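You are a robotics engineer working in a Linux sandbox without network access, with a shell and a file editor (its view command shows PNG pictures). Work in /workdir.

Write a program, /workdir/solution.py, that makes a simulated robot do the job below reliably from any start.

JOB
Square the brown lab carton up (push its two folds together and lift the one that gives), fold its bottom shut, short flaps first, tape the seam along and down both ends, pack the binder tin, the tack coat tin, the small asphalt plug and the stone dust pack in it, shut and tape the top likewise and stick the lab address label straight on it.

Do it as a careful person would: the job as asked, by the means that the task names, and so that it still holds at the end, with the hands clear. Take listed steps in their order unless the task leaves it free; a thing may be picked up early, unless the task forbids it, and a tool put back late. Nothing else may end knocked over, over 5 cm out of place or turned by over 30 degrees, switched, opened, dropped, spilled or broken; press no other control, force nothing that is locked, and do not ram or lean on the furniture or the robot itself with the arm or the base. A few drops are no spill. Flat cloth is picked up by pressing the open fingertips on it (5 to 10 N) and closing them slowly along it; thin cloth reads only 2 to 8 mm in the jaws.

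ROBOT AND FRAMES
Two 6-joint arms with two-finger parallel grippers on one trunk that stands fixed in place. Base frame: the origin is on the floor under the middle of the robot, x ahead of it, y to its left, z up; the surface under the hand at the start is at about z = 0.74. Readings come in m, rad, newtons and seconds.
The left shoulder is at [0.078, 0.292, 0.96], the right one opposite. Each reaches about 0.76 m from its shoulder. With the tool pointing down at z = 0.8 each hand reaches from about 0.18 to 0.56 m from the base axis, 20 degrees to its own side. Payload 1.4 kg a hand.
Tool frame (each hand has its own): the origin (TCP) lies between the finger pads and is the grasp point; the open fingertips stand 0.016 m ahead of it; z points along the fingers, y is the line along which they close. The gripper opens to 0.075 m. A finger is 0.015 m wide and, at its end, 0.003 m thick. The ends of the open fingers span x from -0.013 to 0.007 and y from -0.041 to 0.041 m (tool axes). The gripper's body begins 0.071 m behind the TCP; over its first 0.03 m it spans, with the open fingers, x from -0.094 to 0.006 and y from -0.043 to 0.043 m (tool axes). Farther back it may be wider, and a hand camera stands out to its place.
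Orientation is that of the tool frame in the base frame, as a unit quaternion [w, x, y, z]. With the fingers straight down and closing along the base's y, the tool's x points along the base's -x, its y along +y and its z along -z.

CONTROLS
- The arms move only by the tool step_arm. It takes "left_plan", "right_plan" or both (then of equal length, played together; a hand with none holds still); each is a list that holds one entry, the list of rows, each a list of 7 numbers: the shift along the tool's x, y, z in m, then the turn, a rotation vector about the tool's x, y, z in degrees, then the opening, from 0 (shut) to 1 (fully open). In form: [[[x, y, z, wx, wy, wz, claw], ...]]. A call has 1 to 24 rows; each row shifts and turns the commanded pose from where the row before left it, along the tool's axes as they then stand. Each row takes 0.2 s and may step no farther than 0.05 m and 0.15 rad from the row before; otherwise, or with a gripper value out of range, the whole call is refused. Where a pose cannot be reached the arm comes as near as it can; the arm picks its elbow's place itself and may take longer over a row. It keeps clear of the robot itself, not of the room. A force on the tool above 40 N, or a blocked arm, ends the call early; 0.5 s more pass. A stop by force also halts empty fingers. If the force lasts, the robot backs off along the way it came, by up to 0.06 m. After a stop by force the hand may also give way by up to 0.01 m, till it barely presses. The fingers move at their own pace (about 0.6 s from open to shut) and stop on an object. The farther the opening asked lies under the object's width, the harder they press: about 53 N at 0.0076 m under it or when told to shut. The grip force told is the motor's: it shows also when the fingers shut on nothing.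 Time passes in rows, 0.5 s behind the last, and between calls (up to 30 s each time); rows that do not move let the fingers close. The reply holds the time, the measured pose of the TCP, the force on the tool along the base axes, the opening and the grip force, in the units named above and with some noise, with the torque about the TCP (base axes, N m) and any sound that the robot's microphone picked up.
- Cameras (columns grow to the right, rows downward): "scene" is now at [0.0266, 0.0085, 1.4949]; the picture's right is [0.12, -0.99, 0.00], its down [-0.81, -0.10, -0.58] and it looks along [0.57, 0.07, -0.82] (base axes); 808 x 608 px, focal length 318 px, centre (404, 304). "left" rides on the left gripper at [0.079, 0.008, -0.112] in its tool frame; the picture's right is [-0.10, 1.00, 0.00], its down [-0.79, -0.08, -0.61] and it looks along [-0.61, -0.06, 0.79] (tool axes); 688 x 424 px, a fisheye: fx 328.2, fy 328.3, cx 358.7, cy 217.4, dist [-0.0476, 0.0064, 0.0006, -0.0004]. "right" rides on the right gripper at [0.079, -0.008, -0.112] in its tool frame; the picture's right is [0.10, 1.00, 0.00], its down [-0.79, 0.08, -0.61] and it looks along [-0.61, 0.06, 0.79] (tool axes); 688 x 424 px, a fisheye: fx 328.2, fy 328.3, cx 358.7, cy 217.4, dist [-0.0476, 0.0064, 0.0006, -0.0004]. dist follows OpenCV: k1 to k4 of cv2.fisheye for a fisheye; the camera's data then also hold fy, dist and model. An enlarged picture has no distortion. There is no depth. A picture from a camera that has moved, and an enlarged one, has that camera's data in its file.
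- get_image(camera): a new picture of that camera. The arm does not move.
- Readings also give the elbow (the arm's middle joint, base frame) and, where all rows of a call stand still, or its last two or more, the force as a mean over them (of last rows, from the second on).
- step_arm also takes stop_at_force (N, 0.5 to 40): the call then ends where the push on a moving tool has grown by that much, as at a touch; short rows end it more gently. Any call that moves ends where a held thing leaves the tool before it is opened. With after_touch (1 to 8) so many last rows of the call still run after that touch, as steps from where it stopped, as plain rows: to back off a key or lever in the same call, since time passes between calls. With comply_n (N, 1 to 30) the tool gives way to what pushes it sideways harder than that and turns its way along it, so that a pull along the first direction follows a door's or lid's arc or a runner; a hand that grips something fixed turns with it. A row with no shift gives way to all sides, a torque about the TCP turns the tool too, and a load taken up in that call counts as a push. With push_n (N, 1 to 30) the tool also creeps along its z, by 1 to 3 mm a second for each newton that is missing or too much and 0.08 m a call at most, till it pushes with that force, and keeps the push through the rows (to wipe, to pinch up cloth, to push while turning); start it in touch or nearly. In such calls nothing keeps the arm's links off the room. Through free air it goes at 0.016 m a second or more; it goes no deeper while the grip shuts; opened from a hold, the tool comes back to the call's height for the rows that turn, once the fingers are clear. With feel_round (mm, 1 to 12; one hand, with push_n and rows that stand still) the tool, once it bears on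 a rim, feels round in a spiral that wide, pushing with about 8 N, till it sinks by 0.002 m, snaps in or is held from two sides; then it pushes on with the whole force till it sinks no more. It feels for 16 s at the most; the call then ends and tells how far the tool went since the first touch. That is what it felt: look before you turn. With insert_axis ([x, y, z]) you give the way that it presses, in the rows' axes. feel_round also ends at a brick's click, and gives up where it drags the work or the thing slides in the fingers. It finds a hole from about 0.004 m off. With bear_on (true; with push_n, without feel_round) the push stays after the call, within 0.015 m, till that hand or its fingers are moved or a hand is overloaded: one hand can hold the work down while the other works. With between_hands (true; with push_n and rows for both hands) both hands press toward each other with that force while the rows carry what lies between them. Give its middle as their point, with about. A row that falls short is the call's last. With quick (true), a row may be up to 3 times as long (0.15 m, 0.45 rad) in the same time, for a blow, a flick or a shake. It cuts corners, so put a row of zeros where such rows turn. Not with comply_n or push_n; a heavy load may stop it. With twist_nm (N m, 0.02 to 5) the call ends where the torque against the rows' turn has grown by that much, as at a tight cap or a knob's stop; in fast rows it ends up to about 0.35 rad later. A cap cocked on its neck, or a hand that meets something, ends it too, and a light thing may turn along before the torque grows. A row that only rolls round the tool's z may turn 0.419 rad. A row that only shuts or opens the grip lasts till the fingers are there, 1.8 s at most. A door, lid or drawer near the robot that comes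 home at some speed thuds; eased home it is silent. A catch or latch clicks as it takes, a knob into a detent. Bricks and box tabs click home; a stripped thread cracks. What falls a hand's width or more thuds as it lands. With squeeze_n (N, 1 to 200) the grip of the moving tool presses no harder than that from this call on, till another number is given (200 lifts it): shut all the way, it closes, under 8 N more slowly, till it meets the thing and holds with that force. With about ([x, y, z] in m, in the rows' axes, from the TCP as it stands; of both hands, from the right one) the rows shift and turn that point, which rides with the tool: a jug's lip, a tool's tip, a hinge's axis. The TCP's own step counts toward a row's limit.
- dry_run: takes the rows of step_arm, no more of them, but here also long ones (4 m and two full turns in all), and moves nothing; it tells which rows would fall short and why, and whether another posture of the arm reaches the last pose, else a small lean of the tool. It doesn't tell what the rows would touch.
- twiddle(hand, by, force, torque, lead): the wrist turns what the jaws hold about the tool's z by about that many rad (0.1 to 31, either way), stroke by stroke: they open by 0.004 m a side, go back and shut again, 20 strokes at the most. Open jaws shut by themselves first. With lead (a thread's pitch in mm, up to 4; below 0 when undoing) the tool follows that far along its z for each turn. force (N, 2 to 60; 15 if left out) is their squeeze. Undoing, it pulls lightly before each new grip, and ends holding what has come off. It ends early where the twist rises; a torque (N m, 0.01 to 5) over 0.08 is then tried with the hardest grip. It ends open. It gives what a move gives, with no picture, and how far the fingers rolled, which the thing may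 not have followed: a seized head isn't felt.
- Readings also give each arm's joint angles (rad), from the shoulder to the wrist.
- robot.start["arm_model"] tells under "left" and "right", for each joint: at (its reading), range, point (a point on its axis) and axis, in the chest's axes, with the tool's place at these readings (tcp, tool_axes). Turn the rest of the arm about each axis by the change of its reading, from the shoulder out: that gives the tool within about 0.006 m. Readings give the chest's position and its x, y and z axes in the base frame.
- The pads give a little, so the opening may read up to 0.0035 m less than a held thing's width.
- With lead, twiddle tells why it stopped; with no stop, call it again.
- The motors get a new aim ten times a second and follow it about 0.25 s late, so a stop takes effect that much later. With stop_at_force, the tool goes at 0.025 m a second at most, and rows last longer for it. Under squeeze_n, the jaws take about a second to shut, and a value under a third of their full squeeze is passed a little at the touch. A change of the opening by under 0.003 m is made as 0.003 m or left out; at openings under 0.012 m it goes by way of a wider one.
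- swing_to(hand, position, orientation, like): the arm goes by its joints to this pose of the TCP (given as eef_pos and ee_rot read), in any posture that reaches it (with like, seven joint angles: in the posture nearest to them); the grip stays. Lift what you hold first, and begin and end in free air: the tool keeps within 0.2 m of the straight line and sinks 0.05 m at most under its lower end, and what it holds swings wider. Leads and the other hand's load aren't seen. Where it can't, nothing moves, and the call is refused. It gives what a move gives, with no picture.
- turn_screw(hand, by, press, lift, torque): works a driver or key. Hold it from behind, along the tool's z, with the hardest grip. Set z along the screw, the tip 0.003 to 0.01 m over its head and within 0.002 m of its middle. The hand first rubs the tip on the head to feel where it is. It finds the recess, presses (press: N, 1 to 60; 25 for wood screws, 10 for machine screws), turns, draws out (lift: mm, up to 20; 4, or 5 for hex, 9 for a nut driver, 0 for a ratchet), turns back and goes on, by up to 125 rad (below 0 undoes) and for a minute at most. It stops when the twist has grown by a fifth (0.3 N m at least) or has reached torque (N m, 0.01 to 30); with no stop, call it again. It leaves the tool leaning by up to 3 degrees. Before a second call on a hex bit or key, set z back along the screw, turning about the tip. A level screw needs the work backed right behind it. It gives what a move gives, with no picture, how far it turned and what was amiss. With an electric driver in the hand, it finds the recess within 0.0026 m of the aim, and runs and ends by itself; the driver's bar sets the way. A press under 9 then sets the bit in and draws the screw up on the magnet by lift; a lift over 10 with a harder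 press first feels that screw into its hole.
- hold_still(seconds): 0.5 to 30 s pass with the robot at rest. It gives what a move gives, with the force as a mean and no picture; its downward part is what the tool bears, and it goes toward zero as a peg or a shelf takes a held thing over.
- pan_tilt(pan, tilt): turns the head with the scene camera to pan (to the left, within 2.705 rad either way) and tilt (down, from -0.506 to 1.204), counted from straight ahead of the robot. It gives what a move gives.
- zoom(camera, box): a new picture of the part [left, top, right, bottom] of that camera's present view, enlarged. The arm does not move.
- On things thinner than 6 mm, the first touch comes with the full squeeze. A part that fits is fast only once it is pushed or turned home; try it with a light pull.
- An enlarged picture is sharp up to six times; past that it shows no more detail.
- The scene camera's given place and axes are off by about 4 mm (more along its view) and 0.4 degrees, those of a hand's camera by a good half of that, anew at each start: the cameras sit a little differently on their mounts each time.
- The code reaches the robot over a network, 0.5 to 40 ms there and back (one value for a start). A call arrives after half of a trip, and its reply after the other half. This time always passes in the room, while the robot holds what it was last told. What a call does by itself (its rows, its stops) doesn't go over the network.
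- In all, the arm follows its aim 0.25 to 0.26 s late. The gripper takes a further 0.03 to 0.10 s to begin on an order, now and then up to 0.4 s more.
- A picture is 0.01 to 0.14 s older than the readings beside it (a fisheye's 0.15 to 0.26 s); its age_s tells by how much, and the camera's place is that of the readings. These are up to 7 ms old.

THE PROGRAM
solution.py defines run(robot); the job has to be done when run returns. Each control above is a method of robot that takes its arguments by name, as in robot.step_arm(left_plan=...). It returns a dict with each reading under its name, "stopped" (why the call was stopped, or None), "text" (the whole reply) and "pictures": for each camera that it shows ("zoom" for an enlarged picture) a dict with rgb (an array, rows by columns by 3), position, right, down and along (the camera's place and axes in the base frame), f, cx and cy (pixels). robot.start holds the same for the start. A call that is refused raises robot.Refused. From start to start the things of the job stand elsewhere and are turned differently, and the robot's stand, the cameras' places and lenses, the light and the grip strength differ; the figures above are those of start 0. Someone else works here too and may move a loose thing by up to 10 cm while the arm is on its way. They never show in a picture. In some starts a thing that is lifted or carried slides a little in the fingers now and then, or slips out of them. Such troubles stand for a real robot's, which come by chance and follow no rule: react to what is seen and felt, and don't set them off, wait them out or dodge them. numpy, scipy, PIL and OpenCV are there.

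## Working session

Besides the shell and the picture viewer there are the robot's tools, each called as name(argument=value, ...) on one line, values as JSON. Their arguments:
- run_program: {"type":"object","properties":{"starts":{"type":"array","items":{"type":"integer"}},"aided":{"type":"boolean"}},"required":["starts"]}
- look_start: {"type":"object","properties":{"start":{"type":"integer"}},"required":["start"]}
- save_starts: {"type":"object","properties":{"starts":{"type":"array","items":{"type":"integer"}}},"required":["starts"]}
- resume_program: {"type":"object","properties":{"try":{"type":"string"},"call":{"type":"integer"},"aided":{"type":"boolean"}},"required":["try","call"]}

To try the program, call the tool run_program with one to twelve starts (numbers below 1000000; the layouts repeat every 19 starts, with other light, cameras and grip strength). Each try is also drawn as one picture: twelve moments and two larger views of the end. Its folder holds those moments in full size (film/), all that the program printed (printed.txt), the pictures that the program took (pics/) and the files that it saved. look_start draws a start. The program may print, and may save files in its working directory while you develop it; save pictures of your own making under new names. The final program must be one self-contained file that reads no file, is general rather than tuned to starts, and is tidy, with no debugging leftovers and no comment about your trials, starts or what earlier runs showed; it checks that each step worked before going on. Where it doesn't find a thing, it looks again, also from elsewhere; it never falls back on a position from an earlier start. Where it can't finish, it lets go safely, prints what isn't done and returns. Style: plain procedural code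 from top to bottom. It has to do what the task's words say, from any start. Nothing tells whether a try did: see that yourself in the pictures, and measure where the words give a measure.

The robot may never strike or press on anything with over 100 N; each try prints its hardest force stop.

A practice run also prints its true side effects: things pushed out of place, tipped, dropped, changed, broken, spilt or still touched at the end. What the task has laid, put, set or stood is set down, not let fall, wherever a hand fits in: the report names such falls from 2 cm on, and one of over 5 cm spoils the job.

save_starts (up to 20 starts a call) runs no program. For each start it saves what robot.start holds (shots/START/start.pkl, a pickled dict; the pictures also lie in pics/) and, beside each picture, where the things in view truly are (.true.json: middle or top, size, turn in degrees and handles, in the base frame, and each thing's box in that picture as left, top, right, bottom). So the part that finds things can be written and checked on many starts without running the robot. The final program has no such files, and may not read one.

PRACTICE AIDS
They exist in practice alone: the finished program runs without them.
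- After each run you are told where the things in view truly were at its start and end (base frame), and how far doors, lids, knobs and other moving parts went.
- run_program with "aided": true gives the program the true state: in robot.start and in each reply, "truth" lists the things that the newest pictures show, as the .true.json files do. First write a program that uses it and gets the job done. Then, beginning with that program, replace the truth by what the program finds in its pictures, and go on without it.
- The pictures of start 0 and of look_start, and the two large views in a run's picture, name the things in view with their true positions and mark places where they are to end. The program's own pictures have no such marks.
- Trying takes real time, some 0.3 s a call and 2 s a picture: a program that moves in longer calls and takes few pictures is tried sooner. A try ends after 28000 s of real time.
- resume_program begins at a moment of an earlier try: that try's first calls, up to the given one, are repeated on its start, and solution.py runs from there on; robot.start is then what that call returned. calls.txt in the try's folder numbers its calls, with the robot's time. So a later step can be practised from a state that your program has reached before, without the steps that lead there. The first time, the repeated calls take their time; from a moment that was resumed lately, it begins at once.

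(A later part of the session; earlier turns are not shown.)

```bash
cd /workdir; cat src/10_base.py src/26_motion.py
```

```text
"""Square up the lab carton, tape its bottom, pack it, tape its top and label it.

Lengths are in metres, forces in newtons, joint angles in radians and all other angles in degrees.
A pose is a pair of a position and a rotation matrix. The carton's axes are u (along its seam, to
the robot's right) and v (across the seam, away from the robot).
"""
from contextlib import suppress
from itertools import product, repeat
from types import SimpleNamespace

import cv2
import numpy as np
from scipy.optimize import least_squares
from scipy.spatial.distance import cdist
from scipy.spatial.transform import Rotation

X, Y, Z = np.eye(3)
TABLE = 0.74
SIDE = {"left": 1.0, "right": -1.0}
OTHER = {"left": "right", "right": "left"}
OPEN = 0.075

S = SimpleNamespace()  # what is known of the robot and the table


class Trouble(Exception):
    """A step did not work."""


# ---------------------------------------------------------------- geometry

def unit(v):
    return np.asarray(v, float) / np.linalg.norm(v)


def cos(angle):
    return np.cos(np.radians(angle))


def sin(angle):
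    return np.sin(np.radians(angle))


def cross(a, b):
    return np.array([a[1] * b[2] - a[2] * b[1], a[2] * b[0] - a[0] * b[2], a[0] * b[1] - a[1] * b[0]])


def rot(axis, angle):
    x, y, z = unit(axis)
    k = np.array([[0, -z, y], [z, 0, -x], [-y, x, 0]])
    return np.eye(3) + sin(angle) * k + (1 - cos(angle)) * k @ k


def rotvec(R):
    return Rotation.from_matrix(R).as_rotvec()


def turned(vector):
    return Rotation.from_rotvec(vector).as_matrix()


def heading(v):
    return np.degrees(np.arctan2(v[1], v[0]))


def toward(angle):
    return np.array([cos(angle), sin(angle), 0.0])


def level(p, z):
    return np.array([p[0], p[1], z])


def apart(a, b):
    """Distance in the table's plane."""
    return float(np.hypot(a[0] - b[0], a[1] - b[1]))


def between(a, b, share):
    return a[0] + (b[0] - a[0]) * share, a[1] @ turned(rotvec(a[1].T @ b[1]) * share)


def tool(azimuth=0.0, pitch=0.0, roll=0.0, yaw=0.0):
    """Fingers down with the camera toward the robot, then pitched forward, swung left and rolled."""
    return rot(Z, azimuth) @ rot(Y, -pitch) @ np.diag([-1.0, 1, -1]) @ rot(X, -yaw) @ rot(Z, roll)


def axes(x, z):
    return np.column_stack([x, cross(z, x), z])


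def leaning(inward, along, angle):
    """Fingers that point into a wall and lean along it by an angle, the camera toward the wall."""
    return axes(sin(angle) * inward - cos(angle) * along, cos(angle) * inward + sin(angle) * along)


# ---------------------------------------------------------------- the arms' kinematics

LOW = np.array([-2.583, -1.535, 0.035, -1.535, -1.535, -2.059])
HIGH = np.array([2.583, 2.059, 3.054, 1.535, 1.535, 2.059])
UPPER, FORE, FORE_BEND, WRIST, HAND, CRANK = 0.2639, 0.2522, 0.2402, 0.074, 0.1662, 0.044
STIFFNESS = np.array([80, 80, 80, 10, 10, 10.0])  # of the motors, N m per rad
GIVE = np.array([0, 0.0015, 0.0015, 0.012, 0.012, 0.012])  # between motor and link, rad per N m


def base(hand):
    return np.array([0.06, 0.3 * SIDE[hand], 0.96])


def chain(hand, q):
    """The tool's pose, and a point and an axis for each joint."""
    out = np.array([np.cos(q[0]), np.sin(q[0]), 0.0])
    side = np.array([-out[1], out[0], 0.0])
    pitch = q[1] + q[2] + q[3]
    upper, fore, last, below = (out * np.sin(a) + Z * np.cos(a)
                                for a in (q[1], q[1] + q[2] - FORE_BEND, pitch, pitch + np.pi / 2))
    shoulder = base(hand) + 0.02 * out
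    elbow = shoulder + UPPER * upper
    wrist = elbow + FORE * fore
    knuckle = wrist + WRIST * last
    z = last * np.cos(q[4]) + side * np.sin(q[4])
    x = below * np.cos(q[5]) + cross(z, below) * np.sin(q[5])
    return ((knuckle + HAND * z + CRANK * x, axes(x, z)),
            np.array([base(hand), shoulder, elbow, wrist, knuckle, knuckle]),
            np.array([Z, side, side, side, -below, z]))


def forward(hand, q):
    return chain(hand, q)[0]


def inverse(hand, pose):
    """Joint angles for a pose; beyond its reach the arm is left stretched."""
    p, R = pose
    x, z = R[:, 0], R[:, 2]
    knuckle = p - HAND * z - CRANK * x - base(hand)
    azimuth = np.arctan2(knuckle[1], knuckle[0])
    out = np.array([np.cos(azimuth), np.sin(azimuth), 0.0])
    yaw = np.arcsin(np.clip(z[1] * out[0] - z[0] * out[1], -1, 1))
    pitch = (np.arctan2(z @ out, z[2]) + np.pi / 4) % (2 * np.pi) - np.pi / 4
    below = out * np.cos(pitch) - Z * np.sin(pitch)
    roll = np.arctan2(x @ cross(z, below), x @ below)
    a, b = knuckle @ out - 0.02 - WRIST * np.sin(pitch), knuckle[2] - WRIST * np.cos(pitch)
    bend = np.arccos(np.clip((a * a + b * b - UPPER ** 2 - FORE ** 2) / (2 * UPPER * FORE), -1, 1))
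    shoulder = np.arctan2(a, b) - np.arctan2(FORE * np.sin(bend), UPPER + FORE * np.cos(bend))
    return np.array([azimuth, shoulder, bend + FORE_BEND, pitch - shoulder - bend - FORE_BEND, yaw, roll])


def levers(hand, q, point):
    """How a point on the hand moves with each joint, a row per joint."""
    _, origins, pivots = chain(hand, q)
    return np.cross(pivots, point - origins)


def sag(hand, q):
    """How far each link hangs off its motor under the arm's own weight."""
    (p, R), origins, pivots = chain(hand, q)
    centres = np.array([origins[1:3].mean(0), origins[2:4].mean(0), origins[4], p + R @ [-0.03, 0, -0.1]])
    carried = np.array([[1, 1, .35, .65]] * 2 + [[0, 1, .35, .65], [0, 0, .35, .65]] + [[0, 0, 0, .65]] * 2)
    moments = carried @ centres - carried.sum(1)[:, None] * origins
    return -9.81 * GIVE * (pivots[:, 0] * moments[:, 1] - pivots[:, 1] * moments[:, 0])


def true_pose(hand, q, error):
    """Where the tool is when the motors read q, given the six joints' and the base's errors."""
    p, R = forward(hand, q + error[:6] + sag(hand, q))
    return p + error[6:9], R


def motor_angles(hand, pose):
    """What the motors must read for the tool to be truly at a pose."""
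    q = inverse(hand, (pose[0] - S.error[hand][6:9], pose[1]))
    return q - S.error[hand][:6] - sag(hand, q)


def freedom(hand, pose):
    """How far the nearest joint is from its limit; below zero the pose is out of reach."""
    q = inverse(hand, (pose[0] - S.error[hand][6:9], pose[1]))
    stretch = 0.5 * (q[2] - FORE_BEND - 0.15)
    q = q - S.error[hand][:6]
    return min((q - LOW).min(), (HIGH - q).min(), stretch)


def pushing(hand, pose, force, point=None):
    """The aim that makes the soft arm, resting at a pose, push with a force at a point (the fingertips).
    An aim too far off would count as a blocked arm, which limits the force."""
    point = tip_of(pose) if point is None else point
    q = inverse(hand, pose)
    bend = levers(hand, q, point) @ force * (1 / STIFFNESS + GIVE)
    return forward(hand, q + bend * 0.1 / max(0.1, np.linalg.norm(bend @ levers(hand, q, pose[0]))))


def tip_of(pose):
    return pose[0] + 0.016 * pose[1][:, 2]


def tip_at(point, R, offset=(0, 0, 0)):
    """The pose that puts the fingertips, or a spot beside them in tool axes, at a point."""
    return point - R @ (np.asarray(offset) + 0.016 * Z), R


def moved(pose, shift):
    return pose[0] + shift, pose[1]


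# ---------------------------------------------------------------- driving the arms

PARK = {hand: (np.array([0.2, 0.52 * side, 1.05]), tool(55 * side, 20)) for hand, side in SIDE.items()}


def ask(control, **arguments):
    reply = getattr(S.robot, control)(**arguments)
    if "left_eef_pos" in reply:
        S.reply = reply
    S.heard += " ".join(line for line in reply["text"].split("\n") if line.startswith("heard"))
    return reply


def wait(seconds):
    for _ in range(int(np.ceil(seconds / 30))):
        ask("hold_still", seconds=seconds / np.ceil(seconds / 30))


def read_pose(reply, hand):
    return np.array(reply[hand + "_eef_pos"]), Rotation.from_quat(np.roll(reply[hand + "_ee_rot"], -1)).as_matrix()


def burden(hand, q):
    """The torques that the load in a hand puts on the joints."""
    if not S.held[hand]:
        return np.zeros(6)
    p, R = forward(hand, q)
    return -S.held[hand].weight * levers(hand, q, p + R @ S.held[hand].centre)[:, 2]


def pose(hand):
    """Where the tool truly is."""
    q = inverse(hand, read_pose(S.reply, hand))
    return true_pose(hand, q + burden(hand, q) * GIVE, S.error[hand])


def tip(hand):
    return tip_of(pose(hand))


def width(hand):
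    return S.reply[hand + "_grip_width"]


def command(hand, aim):
    q = motor_angles(hand, aim)
    return forward(hand, np.clip(q - burden(hand, q) * (1 / STIFFNESS + GIVE), LOW + 0.01, HIGH - 0.01))


def take_stock():
    """Rows are steps from the commanded pose, which a stop leaves unknown: set it to where the hands are."""
    for hand in SIDE:
        S.aim[hand] = pose(hand)
        p, R = S.sent[hand] = command(hand, S.aim[hand])
        with suppress(S.robot.Refused):
            ask("swing_to", hand=hand, position=p.tolist(), like=list(S.reply[hand + "_joint angles"]),
                orientation=np.roll(Rotation.from_matrix(R).as_quat(), 1).tolist())


def play(paths, **options):
    """Send a pose per row for each hand."""
    rows = {hand: [] for hand in paths}
    for k in range(max(map(len, paths.values()))):
        aims = {hand: path[min(k, len(path) - 1)] for hand, path in paths.items()}
        goals = {hand: command(hand, aim) for hand, aim in aims.items()}
        count = max(rows_between(S.sent[hand], goal, 0.049, 0.148) for hand, goal in goals.items())
        for hand, goal in goals.items():
            (p, R), whole = S.sent[hand], S.sent[hand]
            for q, Q in (between(whole, goal, (i + 1) / count) for i in range(count)):
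                rows[hand].append([*(R.T @ (q - p)).tolist(), *np.degrees(rotvec(R.T @ Q)).tolist(), S.claw[hand] / OPEN])
                p, R = q, Q
            S.sent[hand], S.aim[hand] = goal, aims[hand]
    for k in range(0, max(map(len, rows.values())), 24):
        reply = ask("step_arm", **{hand + "_plan": [plan[k:k + 24]] for hand, plan in rows.items()}, **options)
        short = [line for line in reply["text"].split("\n") if "out of reach" in line or "would meet" in line]
        if reply["stopped"] or short:
            take_stock()
            raise Trouble(f"the move was stopped: {reply['stopped'] or short[0]}")


def move(ways, step=0.01, turn=0.08, **options):
    """Both hands in step, in straight lines through their lists of poses."""
    paths, last = {hand: [] for hand in ways}, dict(S.aim)
    for poses in zip(*ways.values()):
        count = max(rows_between(last[hand], goal, step, turn) for hand, goal in zip(ways, poses))
        for hand, goal in zip(ways, poses):
            paths[hand] += [between(last[hand], goal, (k + 1) / count) for k in range(count)]
            last[hand] = goal
    play(paths, **options)


def together(*stops):
    """Ways for move() from poses that the hands are to pass at the same time."""
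    return {hand: [stop[hand] for stop in stops] for hand in stops[0]}


def shift(hand, by, step=0.01):
    move({hand: [moved(S.aim[hand], by)]}, step)


def grip(hand, opening, **options):
    S.claw[hand] = opening
    play({hand: [S.aim[hand]] * 4}, **options)


def settle(goals, tolerance=0.0012):
    """Nudge the aims until the soft arms have truly got to these poses."""
    for _ in range(4):
        misses = {hand: (goal[0] - pose(hand)[0], goal[1] @ pose(hand)[1].T) for hand, goal in goals.items()}
        nudges = {hand: [(S.aim[hand][0] + way, turn @ S.aim[hand][1])] for hand, (way, turn) in misses.items()
                  if np.abs(way).max() > tolerance}
        if not nudges:
            return
        if max(np.linalg.norm(way) for way, _ in misses.values()) > 0.03:
            raise Trouble("a hand is held up")
        move(nudges, 0.02)


def travel(goals, opening=None):
    """Through free air to a pose for one or both hands, together if they can't meet."""
    for hand in goals:
        if opening is not None and not S.held[hand]:
            S.claw[hand] = opening
    if len(goals) == 2:
        paths = {hand: route(hand, S.aim[hand], goal) for hand, goal in goals.items()}
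        if all(paths.values()):
            least = min(0.02, between_arms(S.aim) - 0.005, between_arms(goals) - 0.005)
            if all(between_arms({hand: path[min(k, len(path) - 1)] for hand, path in paths.items()}) > least
                   for k in range(max(map(len, paths.values())))):
                return play(paths)
    for order in (list(goals), list(goals)[::-1])[:len(goals)]:
        places, paths = dict(S.aim), {}
        for hand in order:
            paths[hand], places[hand] = route(hand, places[hand], goals[hand], places[OTHER[hand]]), goals[hand]
        if all(paths.values()):
            return [play({hand: paths[hand]}) for hand in order]
    raise Trouble("no free way was found for the arm")


def park(*hands):
    away = {hand: PARK[hand] for hand in hands or SIDE if np.linalg.norm(S.aim[hand][0] - PARK[hand][0]) > 0.005}
    if away:
        travel(away)
```

```bash
cd /workdir; cat src/60_handling.py src/75_closing.py
```

```text
# ---------------------------------------------------------------- taking and putting down

HOVER = 0.07


def carried(grasp, thing, target):
    """The hand's pose when the thing that it grasps has got to a target."""
    turn = rot(Z, target.yaw - thing.yaw)
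    return level(target.at, 0) + turn @ (grasp[0] - level(thing.at, 0)), turn @ grasp[1]


def above(pose, height):
    return moved(pose, height * (Z - pose[1][:, 2]) / 2)


def access(hand, pose, world, opening):
    """The room at a pose and above it."""
    return (room(hand, above(pose, height), world, opening) for height in (0, HOVER))


def choose(options, measure, what, enough=0.012, least=0.0):
    option, free = roomiest(options, measure, enough)
    if free < least:
        raise Trouble(f"there is no room to {what}")
    return option


def spot(hand, name):
    """Check with the hand's camera that a thing is still in its place; gives that place more exactly."""
    known = S.things[name]
    wait(0.5)
    seen = refine(name, photo(hand), known)
    if not seen or apart(seen.at, known.at) > 0.015:
        raise Trouble(f"the {name} is no longer where it was")
    return changed(seen, yaw=known.yaw + (seen.yaw - known.yaw + 90) % 180 - 90)


def fasten(hand, name, grasp, weight, centre):
    """From now on the thing goes with the hand."""
    (p, R), thing = grasp, S.things.pop(name)
    S.held[hand] = SimpleNamespace(name=name, thing=thing, grasp=grasp, width=width(hand), weight=weight,
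                                   centre=R.T @ (centre - p), skin=(skin(shape(name, thing)) - p) @ R)


def check_load(hand):
    load = S.held[hand]
    if load and abs(width(hand) - load.width) > 0.006:
        S.held[hand], S.things[load.name] = None, changed(load.thing, at=pose(hand)[0][:2])
        raise Trouble(f"the {load.name} slipped out of the fingers")


def take(hand, name, grasp, opening, size, weight, squeeze):
    travel({hand: above(grasp, HOVER)}, opening)
    seen = spot(hand, name)
    grasp = carried(grasp, S.things[name], seen)
    note(name, seen)
    move({hand: [above(grasp, 0.02)]}, 0.012)
    move({hand: [grasp]}, 0.005)
    settle({hand: grasp})
    grip(hand, 0.0, squeeze_n=squeeze)
    wait(0.8)
    if abs(width(hand) - size) > 0.006:
        grip(hand, opening)
        raise Trouble(f"the {name} was not gripped")
    fasten(hand, name, grasp, weight, level(seen.at, grasp[0][2]) + 0.01 * toward(seen.yaw) * (name == "gun"))
    S.held[hand].opening = opening


def lift(hand):
    move({hand: [above(S.held[hand].grasp, 0.04)]}, 0.006)
    check_load(hand)


def lower(hand, goal, opening):
    """Set the load down and let go of it."""
    check_load(hand)
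    move({hand: [moved(goal, 0.012 * Z)]})
    settle({hand: moved(goal, 0.012 * Z)}, 0.002)
    shift(hand, -0.015 * Z, 0.004)
    check_load(hand)
    S.held[hand] = None
    play({hand: [S.aim[hand]] * 2})
    grip(hand, opening)


def put_down(hand, target):
    load = S.held[hand]
    goal = carried(load.grasp, load.thing, target)
    travel({hand: above(goal, 0.04)})
    lower(hand, goal, load.opening)
    S.things[load.name] = target
    move({hand: [above(S.aim[hand], HOVER)]}, 0.015)


def withdraw():
    """Back out of whatever the hands were doing, and put back what they hold."""
    for hand in SIDE:
        here, world = pose(hand), obstacles()
        free = room(hand, here, world)
        if free < 0.02 and apart(here[0], PARK[hand][0]) > 0.05:
            ways = (0.08 * Z, -0.08 * here[1][:, 2], 0.05 * (Z + SIDE[hand] * Y), 0.06 * SIDE[hand] * Y)
            out, _ = roomiest([moved(here, way) for way in ways],
                              lambda end: (room(hand, between(here, end, s), world) - free for s in (0.3, 0.6, 1)), -0.004)
            move({hand: [here, out]})
    for hand, load in S.held.items():
        if load and load.name != "label":
            check_load(hand)
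            park(OTHER[hand])
            put_down(hand, load.thing)
    park()


# ---------------------------------------------------------------- the tape gun's places

GUN_OPENING = 0.05
TAPING_GRIP = np.array([-0.055, -0.018, 0.003])


def moving_grasps(gun):
    """By the handle, with the camera toward its end."""
    return [(level(gun.at, GUN_Z) + rot(Z, gun.yaw) @ [along, -0.018, 0.003], tool(gun.yaw, pitch))
            for pitch, along in product((0, 12, -12), (-0.075, -0.06))]


def taping_grasp(gun):
    """By the handle, with the camera toward the roller."""
    return level(gun.at, GUN_Z) + rot(Z, gun.yaw) @ TAPING_GRIP, tool(gun.yaw - 180)


def regauge_gun():
    """The gun may slide and swivel in the fingers; the hand's camera tells how it now lies in them.
    The first look, while it is still flat on the table, is the zero for the swivel."""
    load, looks, (p, R) = S.held["right"], LOOKS["gun"], pose("right")

    def grasp(n):
        turn = load.grasp[1] @ rot(Y, n[2])
        return load.grasp[0] + turn @ [n[0], 0, n[1]], turn

    def parts_for(n):
        turn = R @ grasp(n)[1].T
        return placed(looks.parts[1:], p + turn @ (level(load.thing.at, GUN_Z) - grasp(n)[0]), turn @ rot(Z, load.thing.yaw))

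    view = aimed(photo("right"), parts_for(np.zeros(3))[0].centre, 0.09, 300)
    fit = match(view, "red", parts_for, np.zeros(3), [0.004, 0, 3])
    if fit.share < 0.85:
        raise Trouble("the gun does not lie right in the fingers")
    load.grasp = grasp(fit.numbers - vars(load).setdefault("zero", fit.numbers[2] * Z))


def take_gun(grasp):
    take("right", "gun", grasp, GUN_OPENING, 0.022, 4.9, 200)


def move_gun(targets, for_taping):
    """Carry the gun to the first of some places that has room."""
    gun, here = S.things["gun"], obstacles()

    def measures(option):
        target, grasp = option
        yield from access("right", grasp, here, GUN_OPENING)
        yield spacing("gun", target) - 0.02 * for_taping
        there = obstacles(gun=target)
        yield from access("right", carried(grasp, gun, target), there, GUN_OPENING)
        if for_taping:
            yield from access("right", taping_grasp(target), there, GUN_OPENING)

    grasps = sorted(moving_grasps(gun), key=lambda grasp: -min(0.012, *access("right", grasp, here, GUN_OPENING)))
    enough = min(0.012, *access("right", grasps[0], here, GUN_OPENING)) - 0.002
    target, grasp = choose(product(targets, grasps[:3]), measures, "put the gun down", enough)
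    take_gun(grasp)
    lift("right")
    if S.gun_home is None:
        S.gun_home = S.held["right"].thing
    put_down("right", target)
    if apart(locate("gun").at, target.at) > 0.025:
        raise Trouble("the gun is not where it was put")


def stage_gun():
    """Out of the carton's way, and turned so that it can be taken for taping."""
    locate("gun")
    front, _, right, _ = S.table
    stages = [SimpleNamespace(at=(base("right") + reach * toward(azimuth))[:2], yaw=azimuth + turn)
              for reach, azimuth, turn in product((0.3, 0.34, 0.38, 0.42), range(-75, 0, 8), (95, 80, 110))]
    hubs = [(stage, stage.at + (rot(Z, stage.yaw) @ GUN_HUB)[:2]) for stage in stages]
    move_gun([stage for stage, (x, y) in sorted(hubs, key=lambda pair: max(pair[1][1], -0.58))
              if x > front + 0.075 and y > right + 0.075], True)


def return_gun():
    locate("gun")
    move_gun([changed(S.gun_home, at=S.gun_home.at + (dx, dy)) for dx, dy in product((0, 0.02, -0.02), (0, -0.02, 0.02))], False)


# ---------------------------------------------------------------- folding the flaps

def set_flaps(**angles):
    carton = S.things["carton"]
    note("carton", changed(carton, upper=tuple(angles.get(name, old) for name, old in zip(("left", "right", "near", "far"), carton.upper))))


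def fold_short_flaps():
    """Both at once and far into the carton, so that they spring back to level."""
    centre, u, _ = frame()
    hinges = {hand: centre - side * LONG / 2 * u + (WALL / 2 - BOARD) * Z for hand, side in SIDE.items()}

    def fingers(angle, force=0.0, off=0.0):
        poses = {}
        for hand, side in SIDE.items():
            along, out = cos(angle) * Z + sin(angle) * side * u, sin(angle) * Z - cos(angle) * side * u
            R = leaning(side * u, -Z, np.interp(angle, (0, 110, 150), (40, 60, 78))) @ rot(Z, 180)
            touch = hinges[hand] + np.interp(angle, (90, 150), (0.06, 0.048)) * along + (0.003 + off) * out
            poses[hand] = pushing(hand, tip_at(touch, R, TIP_EDGE), -force * out, touch)
        return poses

    travel(fingers(0, off=0.03), 0.0)
    move(together(*(fingers(angle, np.interp(angle, (30, 120), (0, 6))) for angle in (*range(0, 131, 10), 137))))
    wait(8)
    reached = [(tip(hand) - hinges[hand]) @ np.column_stack([Z, side * u]) for hand, side in SIDE.items()]
    move(together(*(fingers(angle) for angle in range(130, 59, -10))))
    move(together({hand: moved(pose, 0.05 * Z) for hand, pose in fingers(60).items()}), 0.015)
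    if min(heading(way) % 360 for way in reached) < 135:
        raise Trouble("the short flaps did not go down far enough")
    note("carton", changed(S.things["carton"], fold=90.0))
    set_flaps(left=90, right=90)


def fold_long_flap(name):
    """The left hand bears on the flap's edge and rolls it down; it springs back half the way."""
    carton = see_carton()
    centre, u, v = frame()
    inward = v if name == "near" else -v
    hinge = centre + WALL / 2 * Z - (SHORT + BOARD) / 2 * inward + 0.015 * u
    pitch, bearing, press = (-6, [-0.02, 0.005, -0.013], 10) if name == "near" else (28, [0.01, 0.012, -0.028], 8.2)
    R = rot(v, -50) @ tool(carton.yaw + 90, pitch)

    def finger(angle, force=0.0, up=0.0):
        touch, slant = hinge + FLAP * (cos(angle) * Z + sin(angle) * inward) + up * Z, min(8, 90 - angle)
        return pushing("left", tip_at(touch, R, bearing), force * (sin(slant) * inward - cos(slant) * Z), touch)

    travel({"left": finger(0, up=0.035)}, 0.0)
    move({"left": [finger(0), finger(0, 7)]}, 0.008)
    move({"left": [finger(angle, press) for angle in np.linspace(0, 90, 13)[1:]]}, 0.007)
    wait(6)
    short = tip("left")[2] - tip_of(finger(90))[2]
    move({"left": [finger(90), *(finger(angle, up=0.012) for angle in (80, 70, 60, 50)), finger(40, up=0.04)]}, 0.015)
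    if short > 0.03:
        set_flaps(left=60, right=60)
        raise Trouble(f"the {name} long flap did not go down")
    set_flaps(**{name: 50})


def fold_flaps():
    bring_carton(work_places)
    if min(S.things["carton"].upper[:2]) < 90:
        fold_short_flaps()
    for k, name in ((2, "near"), (3, "far")):
        if S.things["carton"].upper[k] < 50:
            park()
            fold_long_flap(name)


# ---------------------------------------------------------------- taping

ROLLER_RADIUS = 0.013
ABOVE = forward("left", np.array([-0.55, -0.15, 1.35, 0.3, -0.2, 1.5]))  # clear of the gun's way


def gun_pose(point, yaw, lead, force=np.zeros(3)):
    """The right hand's aim for the roller to be at a point, the handle leading it leftward by an angle."""
    load = S.held["right"]
    roller = load.grasp[1].T @ (level(load.thing.at, GUN_Z) + rot(Z, load.thing.yaw) @ GUN_ROLLER - load.grasp[0])
    R = axes(sin(lead) * toward(yaw) - cos(lead) * Z, toward(yaw + 90)) @ tool(load.thing.yaw - 180).T @ load.grasp[1]
    return pushing("right", (point - R @ roller, R), force, point)


def hold_long_flaps():
    """A left finger on each long flap keeps the seam shut. Gives the hand's pose without the push."""
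    centre, u, _ = frame()
    rest = tip_at(centre + (WALL / 2 + BOARD) * Z - 0.06 * u, leaning(u, -Z, 55) @ rot(Z, 180))
    travel({"left": moved(rest, 0.075 * Z)}, OPEN)
    for height, force in ((0.035, 0), (0.03, 10), (0.015, 14), (0, 17)):
        move({"left": [pushing("left", moved(rest, height * Z), -force * Z)]}, 0.008)
    if pose("left")[0][2] > rest[0][2] + 0.012:
        raise Trouble("the long flaps do not shut")
    return rest


def tape_seam():
    """Up the right wall, along the seam and down the left wall; then the tape is drawn over the blade."""
    locate("gun")
    bring_carton(taping_places, 0.014)
    take_gun(taping_grasp(S.things["gun"]))
    regauge_gun()
    lift("right")
    rest = hold_long_flaps()
    resting = S.things["carton"]
    carton = see_carton(changed(resting, upper=SHUT))
    note("carton", changed(carton, upper=resting.upper))
    centre, u, v = frame()
    top, wall = WALL / 2 + BOARD + ROLLER_RADIUS, LONG / 2 + BOARD + ROLLER_RADIUS

    def gun(along, height, lead, force=np.zeros(3)):
        return gun_pose(centre + along * u + height * Z - 0.002 * v, carton.yaw, lead, force)

    def roll(step, *stops):
        move({"right": list(stops)}, step, 0.05)
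        check_load("right")

    def measures(lead):
        yield room("right", gun(-0.165, top - 0.075, lead), obstacles(["carton"]))
        yield between_arms({"left": bracing, "right": gun(-0.157, top - 0.021, lead)}, loads=False)

    point = centre + (WALL / 2 + BOARD) * Z - 0.04 * u + 0.03 * v
    brace = tip_at(point, tool(heading(point - base("left")), 25, 95, -15))
    bracing = pushing("left", brace, -12 * Z - 3 * u)
    lead = choose((85, 93, 100, 77, 68, 60), measures, "tape the left wall", 0.016)
    travel({"right": gun(wall + 0.035, -0.005, -5)})
    regauge_gun()
    S.heard = ""
    roll(0.006, gun(wall, -0.005, -5, -4 * u))
    roll(0.004, gun(wall, 0.035, -5, 0.5 * Z - 4 * u), gun(wall - 0.004, top + 0.003, -5, 0.5 * Z - 1.5 * u))
    roll(0.005, gun(0.118, top + 0.008, -5))
    roll(0.005, gun(0.118, top, -5, -8 * Z))
    roll(0.006, gun(0.02, top, -5, -9 * Z - u))
    if "rip" not in S.heard:
        raise Trouble("the tape did not stick to the carton")
    note("carton", carton)
    move({"left": [moved(rest, 0.01 * Z), moved(rest, 0.06 * Z - 0.05 * u)]}, 0.012)
    travel({"left": ABOVE}, 0.0)
    roll(0.008, gun(-0.04, top, 35, -8 * Z - u))
    roll(0.008, gun(-0.105, top, min(lead, 85), -6 * Z))
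    roll(0.004, gun(-0.15, top - 0.003, lead, -3.5 * Z))
    roll(0.004, gun(-0.157, top - 0.021, lead))
    travel({"left": moved(brace, 0.03 * Z)})
    move({"left": [brace, bracing]}, 0.008)
    roll(0.004, gun(-0.152, top - 0.043, lead))
    roll(0.004, gun(0.003 - wall, top - 0.043, lead, 6 * u - 0.5 * Z))
    roll(0.004, gun(0.003 - wall, top - 0.071, lead, 6 * u - 0.5 * Z))
    roll(0.006, gun(-0.165, top - 0.075, lead))
    move({"left": [moved(brace, 0.03 * Z)]})
    travel({"left": ABOVE})
    roll(0.012, gun(-0.175, 0.01, 35), gun(-0.17, 0.11, 22))
    roll(0.03, gun(0.1, 0.11, 0))
    if "snap" not in S.heard:
        raise Trouble("the tape was not cut")
    regauge_gun()
    put_down("right", S.held["right"].thing)
```

```bash
cd /workdir; cat src/70_turning.py src/80_packing.py
```

```text
# ---------------------------------------------------------------- carrying and turning the carton

TIP_EDGE = 0.007 * X  # the fingertips' edge on the camera's side
SHUT = (90, 90, 90, 90)
CLASP_FORCE = 11


def quartered(carton):
    """The carton after a quarter turn that takes its near side up."""
    if carton.stance != "lying":
        return changed(carton, stance="lying", upper=carton.lower, lower=carton.upper)
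    return changed(carton, stance="upright" if carton.lower == SHUT else "on flaps")


def clasp(hand, hold, stop, out=0.0, force=0.0):
    """Open fingertips on an end wall at a stop of the carton's flight. They hold only if they lean less than 45."""
    (swing, lean, roll), (point, yaw, done) = hold, stop
    inward = SIDE[hand] * toward(yaw)
    R = leaning(inward, sin(swing - done) * toward(yaw + 90) - cos(swing - done) * Z, lean) @ rot(Z, roll)
    touch = point - inward * (LONG / 2 + BOARD + out)
    return pushing(hand, tip_at(touch, R, cos(roll) * TIP_EDGE), force * inward, touch)


def flight(carton, target, turn, offset):
    """The carton's way just over the table: the point that the hands hold, the yaw and the turn so far."""
    centre, u, v = frame(carton)
    held = centre + offset[0] * v + offset[1] * Z
    profile = (np.vstack([corners(a) for a in shape("carton", carton)]) - held) @ np.column_stack([v, Z])
    end = carton_centre(target) + (offset[0] * cos(turn) + offset[1] * sin(turn)) * toward(target.yaw + 90)
    stops = []
    for share in np.linspace(0, 1, 19 if turn else 5):
        depth = (profile @ [sin(turn * share), -cos(turn * share)]).max()
        stops.append((level(held + (end - held) * share, TABLE + depth),
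                      carton.yaw + (target.yaw - carton.yaw) * share, turn * share))
    return stops


def carry_carton(targets, turn=0):
    """Between both hands to the first of some places that has room, with a quarter turn if asked."""
    carton, others, here = S.things["carton"], obstacles(["carton"]), obstacles()
    rise = (0.025 if turn else 0.012) * Z
    holds = list(product((58, 50, 66, 42) if turn else (0, 15, -15, 30, -30, 45, -45), (35, 30, 38), (0, 180)))
    if not turn:
        offsets = [(0, 0)] if carton.stance == "on flaps" else [(0, 0.025), (0, 0.037)]
    elif carton.stance == "lying":
        offsets = [(-0.022 * (carton.lower == SHUT), up) for up in (0.03, 0.04, 0.015)]
    else:
        offsets = [(0, 0), (-0.02, 0)]

    def best_hold(hand, target, offset):
        stops, there = flight(carton, target, turn, offset), obstacles(carton=target)

        def measures(hold):
            for stop, world in ((stops[0], here), (stops[-1], there)):
                yield room(hand, clasp(hand, hold, stop, 0.02), world, OPEN)
                yield room(hand, clasp(hand, hold, stop), others, OPEN)
                yield 0.4 * freedom(hand, clasp(hand, hold, stop, 0, CLASP_FORCE)) + 0.004
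            yield from (room(hand, moved(clasp(hand, hold, stop), rise), others, OPEN) for stop in stops[1::4])
        return roomiest(holds, measures, 0.01)

    def measures(option):
        yield spacing("carton", option[0]) - 0.005
        yield from (best_hold(hand, *option)[1] for hand in SIDE)

    target, offset = choose(product(targets, offsets), measures, "carry the carton", 0.007)
    stops, chosen = flight(carton, target, turn, offset), {hand: best_hold(hand, target, offset)[0] for hand in SIDE}

    def hands(stop, up=0.0, out=0.0, force=0.0):
        return {hand: moved(clasp(hand, hold, stop, out, force), up * rise) for hand, hold in chosen.items()}

    def check():
        if abs(np.linalg.norm(tip("left") - tip("right")) - LONG - 0.012) > 0.022:
            raise Trouble("the carton is not between the hands")

    travel(hands(stops[0], out=0.03), OPEN)
    move(together(hands(stops[0], out=0.01), hands(stops[0]), hands(stops[0], force=CLASP_FORCE)), 0.008)
    check()
    move(together(*(hands(stop, 1, force=CLASP_FORCE) for stop in stops)), 0.012)
    move(together(hands(stops[-1], force=CLASP_FORCE)), 0.005)
    note("carton", target)
    check()
    move(together(hands(stops[-1], force=5), hands(stops[-1]), hands(stops[-1], out=0.03)), 0.008)


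def places(carton, x, y, spread=0.02):
    """Places for the carton round a wanted one, the nearest first."""
    steps = sorted(product((0, -1, 1, -2), (0, -1, 1, -2, 2)), key=lambda step: np.hypot(*step))
    return [changed(carton, at=np.array([x, y]) + spread * np.array(step), yaw=-90.0, fold=90.0) for step in steps
            if x + spread * step[0] > S.table[0] + 0.095]


def work_places(carton):
    return places(carton, max(0.39, S.table[0] + 0.125), -0.12)


def taping_places(carton):
    return places(carton, 0.405, -0.16)


def turning_places(carton):
    return work_places(carton)[:1] + [changed(place, yaw=yaw) for y, yaw in ((-0.08, -90.0), (-0.12, -102.0))
                                      for place in places(carton, max(0.37, S.table[0] + 0.125), y)[:9]]


def bring_carton(targets, tolerance=0.025):
    """See to it that the carton stands square to the robot at one of some places."""
    for _ in range(3):
        survey()
        carton = see_carton()
        wanted = choose(targets(carton), lambda place: [spacing("carton", place)], "put the carton", 0.017)
        if apart(carton.at, wanted.at) < tolerance and abs(carton.yaw - wanted.yaw) < 200 * tolerance:
            return carton
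        carry_carton([place for place in targets(carton) if apart(place.at, wanted.at) < tolerance])
    raise Trouble("the carton does not stay where it is put")


def turn_carton(stance):
    for _ in range(4):
        survey()
        guesses = [S.things["carton"]]
        for _ in range(3):
            guesses.append(quartered(guesses[-1]))
        carton = see_carton(*guesses)
        if carton.stance == stance:
            return
        carry_carton(turning_places(quartered(carton)), 90)
    raise Trouble("the carton does not stand")


# ---------------------------------------------------------------- packing

SLOTS = {"binder tin": (1, None), PACK: (-1, None),  # two stacks that the short flaps can swing past:
         "tack coat tin": (1, "binder tin"), "small asphalt plug": (-1, PACK)}  # the side, and what lies under
SNUG = 0.008


def item_width(name):
    return 2 * ITEMS[name][1][1]


def item_grasps(hand, name, item, pitches=(0, 15, 25, 35, 43, 50, 55)):
    """Ways to grip a thing by its sides, the plainest first. A box turns into line with the fingers."""
    radial = heading(item.at - base(hand)[:2])
    along = (item.yaw - radial + 90) % 180 - 90
    offs = along + np.array([0, -180 * np.sign(along), 12, -12]) if name == PACK else (0, 30, -30, 60, -60, 90, -90)
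    for off, pitch in product(offs, pitches):
        R = tool(radial + off, pitch)
        yield tip_at(level(item.at, TABLE + ITEMS[name][1][2] + 0.01 * ramp(pitch, 35, 55)) + 0.006 * R[:, 2], R)


def best_grasp(name, item, world, hands=SIDE, **limits):
    """A hand and its grasp, and the room that they have."""
    hands = sorted(hands, key=lambda hand: apart(base(hand), item.at))
    return roomiest([(hand, grasp) for hand in hands for grasp in item_grasps(hand, name, item, **limits)],
                    lambda option: access(*option, world, OPEN), SNUG)


def take_item(hand, name, grasp):
    take(hand, name, grasp, OPEN, item_width(name), 1.2, 18)
    lift(hand)


def drag_item(name):
    """With a fingertip on its top, slide a thing to where it can be gripped."""
    item, world = S.things[name], obstacles([name])
    hand = min(SIDE, key=lambda hand: apart(base(hand), item.at))
    radial, top = heading(item.at - base(hand)[:2]), TABLE + 2 * ITEMS[name][1][2]

    def finger(at, R):
        return tip_at(level(at, top) - 0.008 * toward(radial), R)

    def measures(option):
        way, R = option
        for share in (1, 0, 0.25, 0.5, 0.75):
            yield spacing(name, changed(item, at=item.at + share * way)) - 0.002
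            yield from access(hand, finger(item.at + share * way, R), world, 0.0)
        yield best_grasp(name, changed(item, at=item.at + way), world)[1]

    ways = [length * toward(radial + 180 + turn)[:2] for length, turn in product((0.06, 0.1, 0.15), (0, 30, -30, 60, -60, 90, -90))]
    way, R = choose(product(ways, [tool(radial, pitch, roll) for pitch, roll in product((20, 32, 40), (90, -90))]),
                    measures, f"slide the {name}", SNUG)
    travel({hand: above(finger(item.at, R), HOVER)}, 0.0)
    start = finger(spot(hand, name).at, R)
    move({hand: [moved(start, 0.012 * Z)]})
    settle({hand: moved(start, 0.012 * Z)}, 0.002)
    move({hand: [pushing(hand, moved(start, share * level(way, 0)), -6 * Z) for share in (0, 0.5, 1.15)]}, 0.005)
    note(name, changed(item, at=item.at + way))
    move({hand: [moved(start, level(way, 0.01)), above(moved(start, level(way, 0)), HOVER)]}, 0.015)


def move_item(name, xs, ys, suits):
    """Carry a thing to the nearest free place that suits."""
    for _ in range(3):
        item, world = S.things[name], obstacles([name])
        (hand, grasp), free = best_grasp(name, item, world)
        if free > 0.004:
            break
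        drag_item(name)
        locate(name)
    else:
        raise Trouble(f"the {name} is out of reach")

    def measures(target):
        yield spacing(name, target) - 0.025
        yield from access(hand, carried(grasp, item, target), world, OPEN)
        yield suits(target)

    spots = sorted((np.array(spot) for spot in product(xs, ys) if spot[0] > S.table[0] + 0.06), key=lambda spot: apart(spot, item.at))
    swing = heading(item.at - base(hand)[:2])
    target = choose((SimpleNamespace(at=spot, yaw=item.yaw + heading(spot - base(hand)[:2]) - swing + turn)
                     for spot, turn in product(spots, (0, 30, -30))), measures, f"put the {name} down", SNUG)
    take_item(hand, name, grasp)
    put_down(hand, target)


def keep_in_reach(name):
    """Move a thing aside if the carton is going to stand too close in front of it."""
    standing = changed(work_places(S.things["carton"])[0], stance="upright")
    worlds = [obstacles([name, "table"], carton=changed(standing, at=standing.at + (0.015, dy))) for dy in (-0.025, 0.025)]

    def suits(item):
        clear = gaps(stacked(shape("carton", standing)), skin(shape(name, item))).min() - 0.05
        return min(clear, *(best_grasp(name, item, world)[1] for world in worlds))

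    if suits(locate(name)) < 0.004 and -0.3 < S.things[name].at[1] < 0.2:
        move_item(name, np.arange(0.5, 0.66, 0.05), np.r_[-0.55:-0.36:0.06, 0.16:0.5:0.06], suits)


def way_in(name):
    """The hand's poses from over the carton down to a thing's place in it, leaning away from the long wall."""
    (centre, u, v), (side, under), half = frame(), SLOTS[name], ITEMS[name][1]
    R = rot(u, side * 15) @ tool(heading(u) + 180)
    rest = BOARD + 0.002 + (2 * ITEMS[under][1][2] if under else 0) + half[2] + half[1] * sin(15)
    return [tip_at(level(centre + side * across * v, TABLE + height) + 0.006 * R[:, 2], R)
            for across, height in ((0.02, 0.245), (0.025, 0.17), (0.034, 0.115), (0.038, rest + 0.035), (0.038, rest))]


def pack(name):
    """The right hand takes a thing from straight above; one that lies too far for that is brought nearer first."""
    bring_carton(work_places)
    for _ in range(3):
        world = obstacles([name])
        (_, grasp), free = best_grasp(name, locate(name), world, ["right"], pitches=[0])
        if free > 0.004:
            break
        move_item(name, np.arange(0.24, 0.53, 0.04), np.r_[-0.5:-0.33:0.04, 0.06:0.2:0.025],
                  lambda target: best_grasp(name, target, world, ["right"], pitches=[0])[1])
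    else:
        raise Trouble(f"the {name} can't be taken from above")
    take_item("right", name, grasp)
    see_carton()
    over, *down, goal = way_in(name)
    travel({"right": over})
    check_load("right")
    for stop in down:
        move({"right": [stop]}, 0.012)
        settle({"right": stop}, 0.002)
    lower("right", goal, item_width(name) + 0.008)
    move({"right": down[-1:]}, 0.006)
    move({"right": [*down[-2::-1], over]}, 0.015)
```

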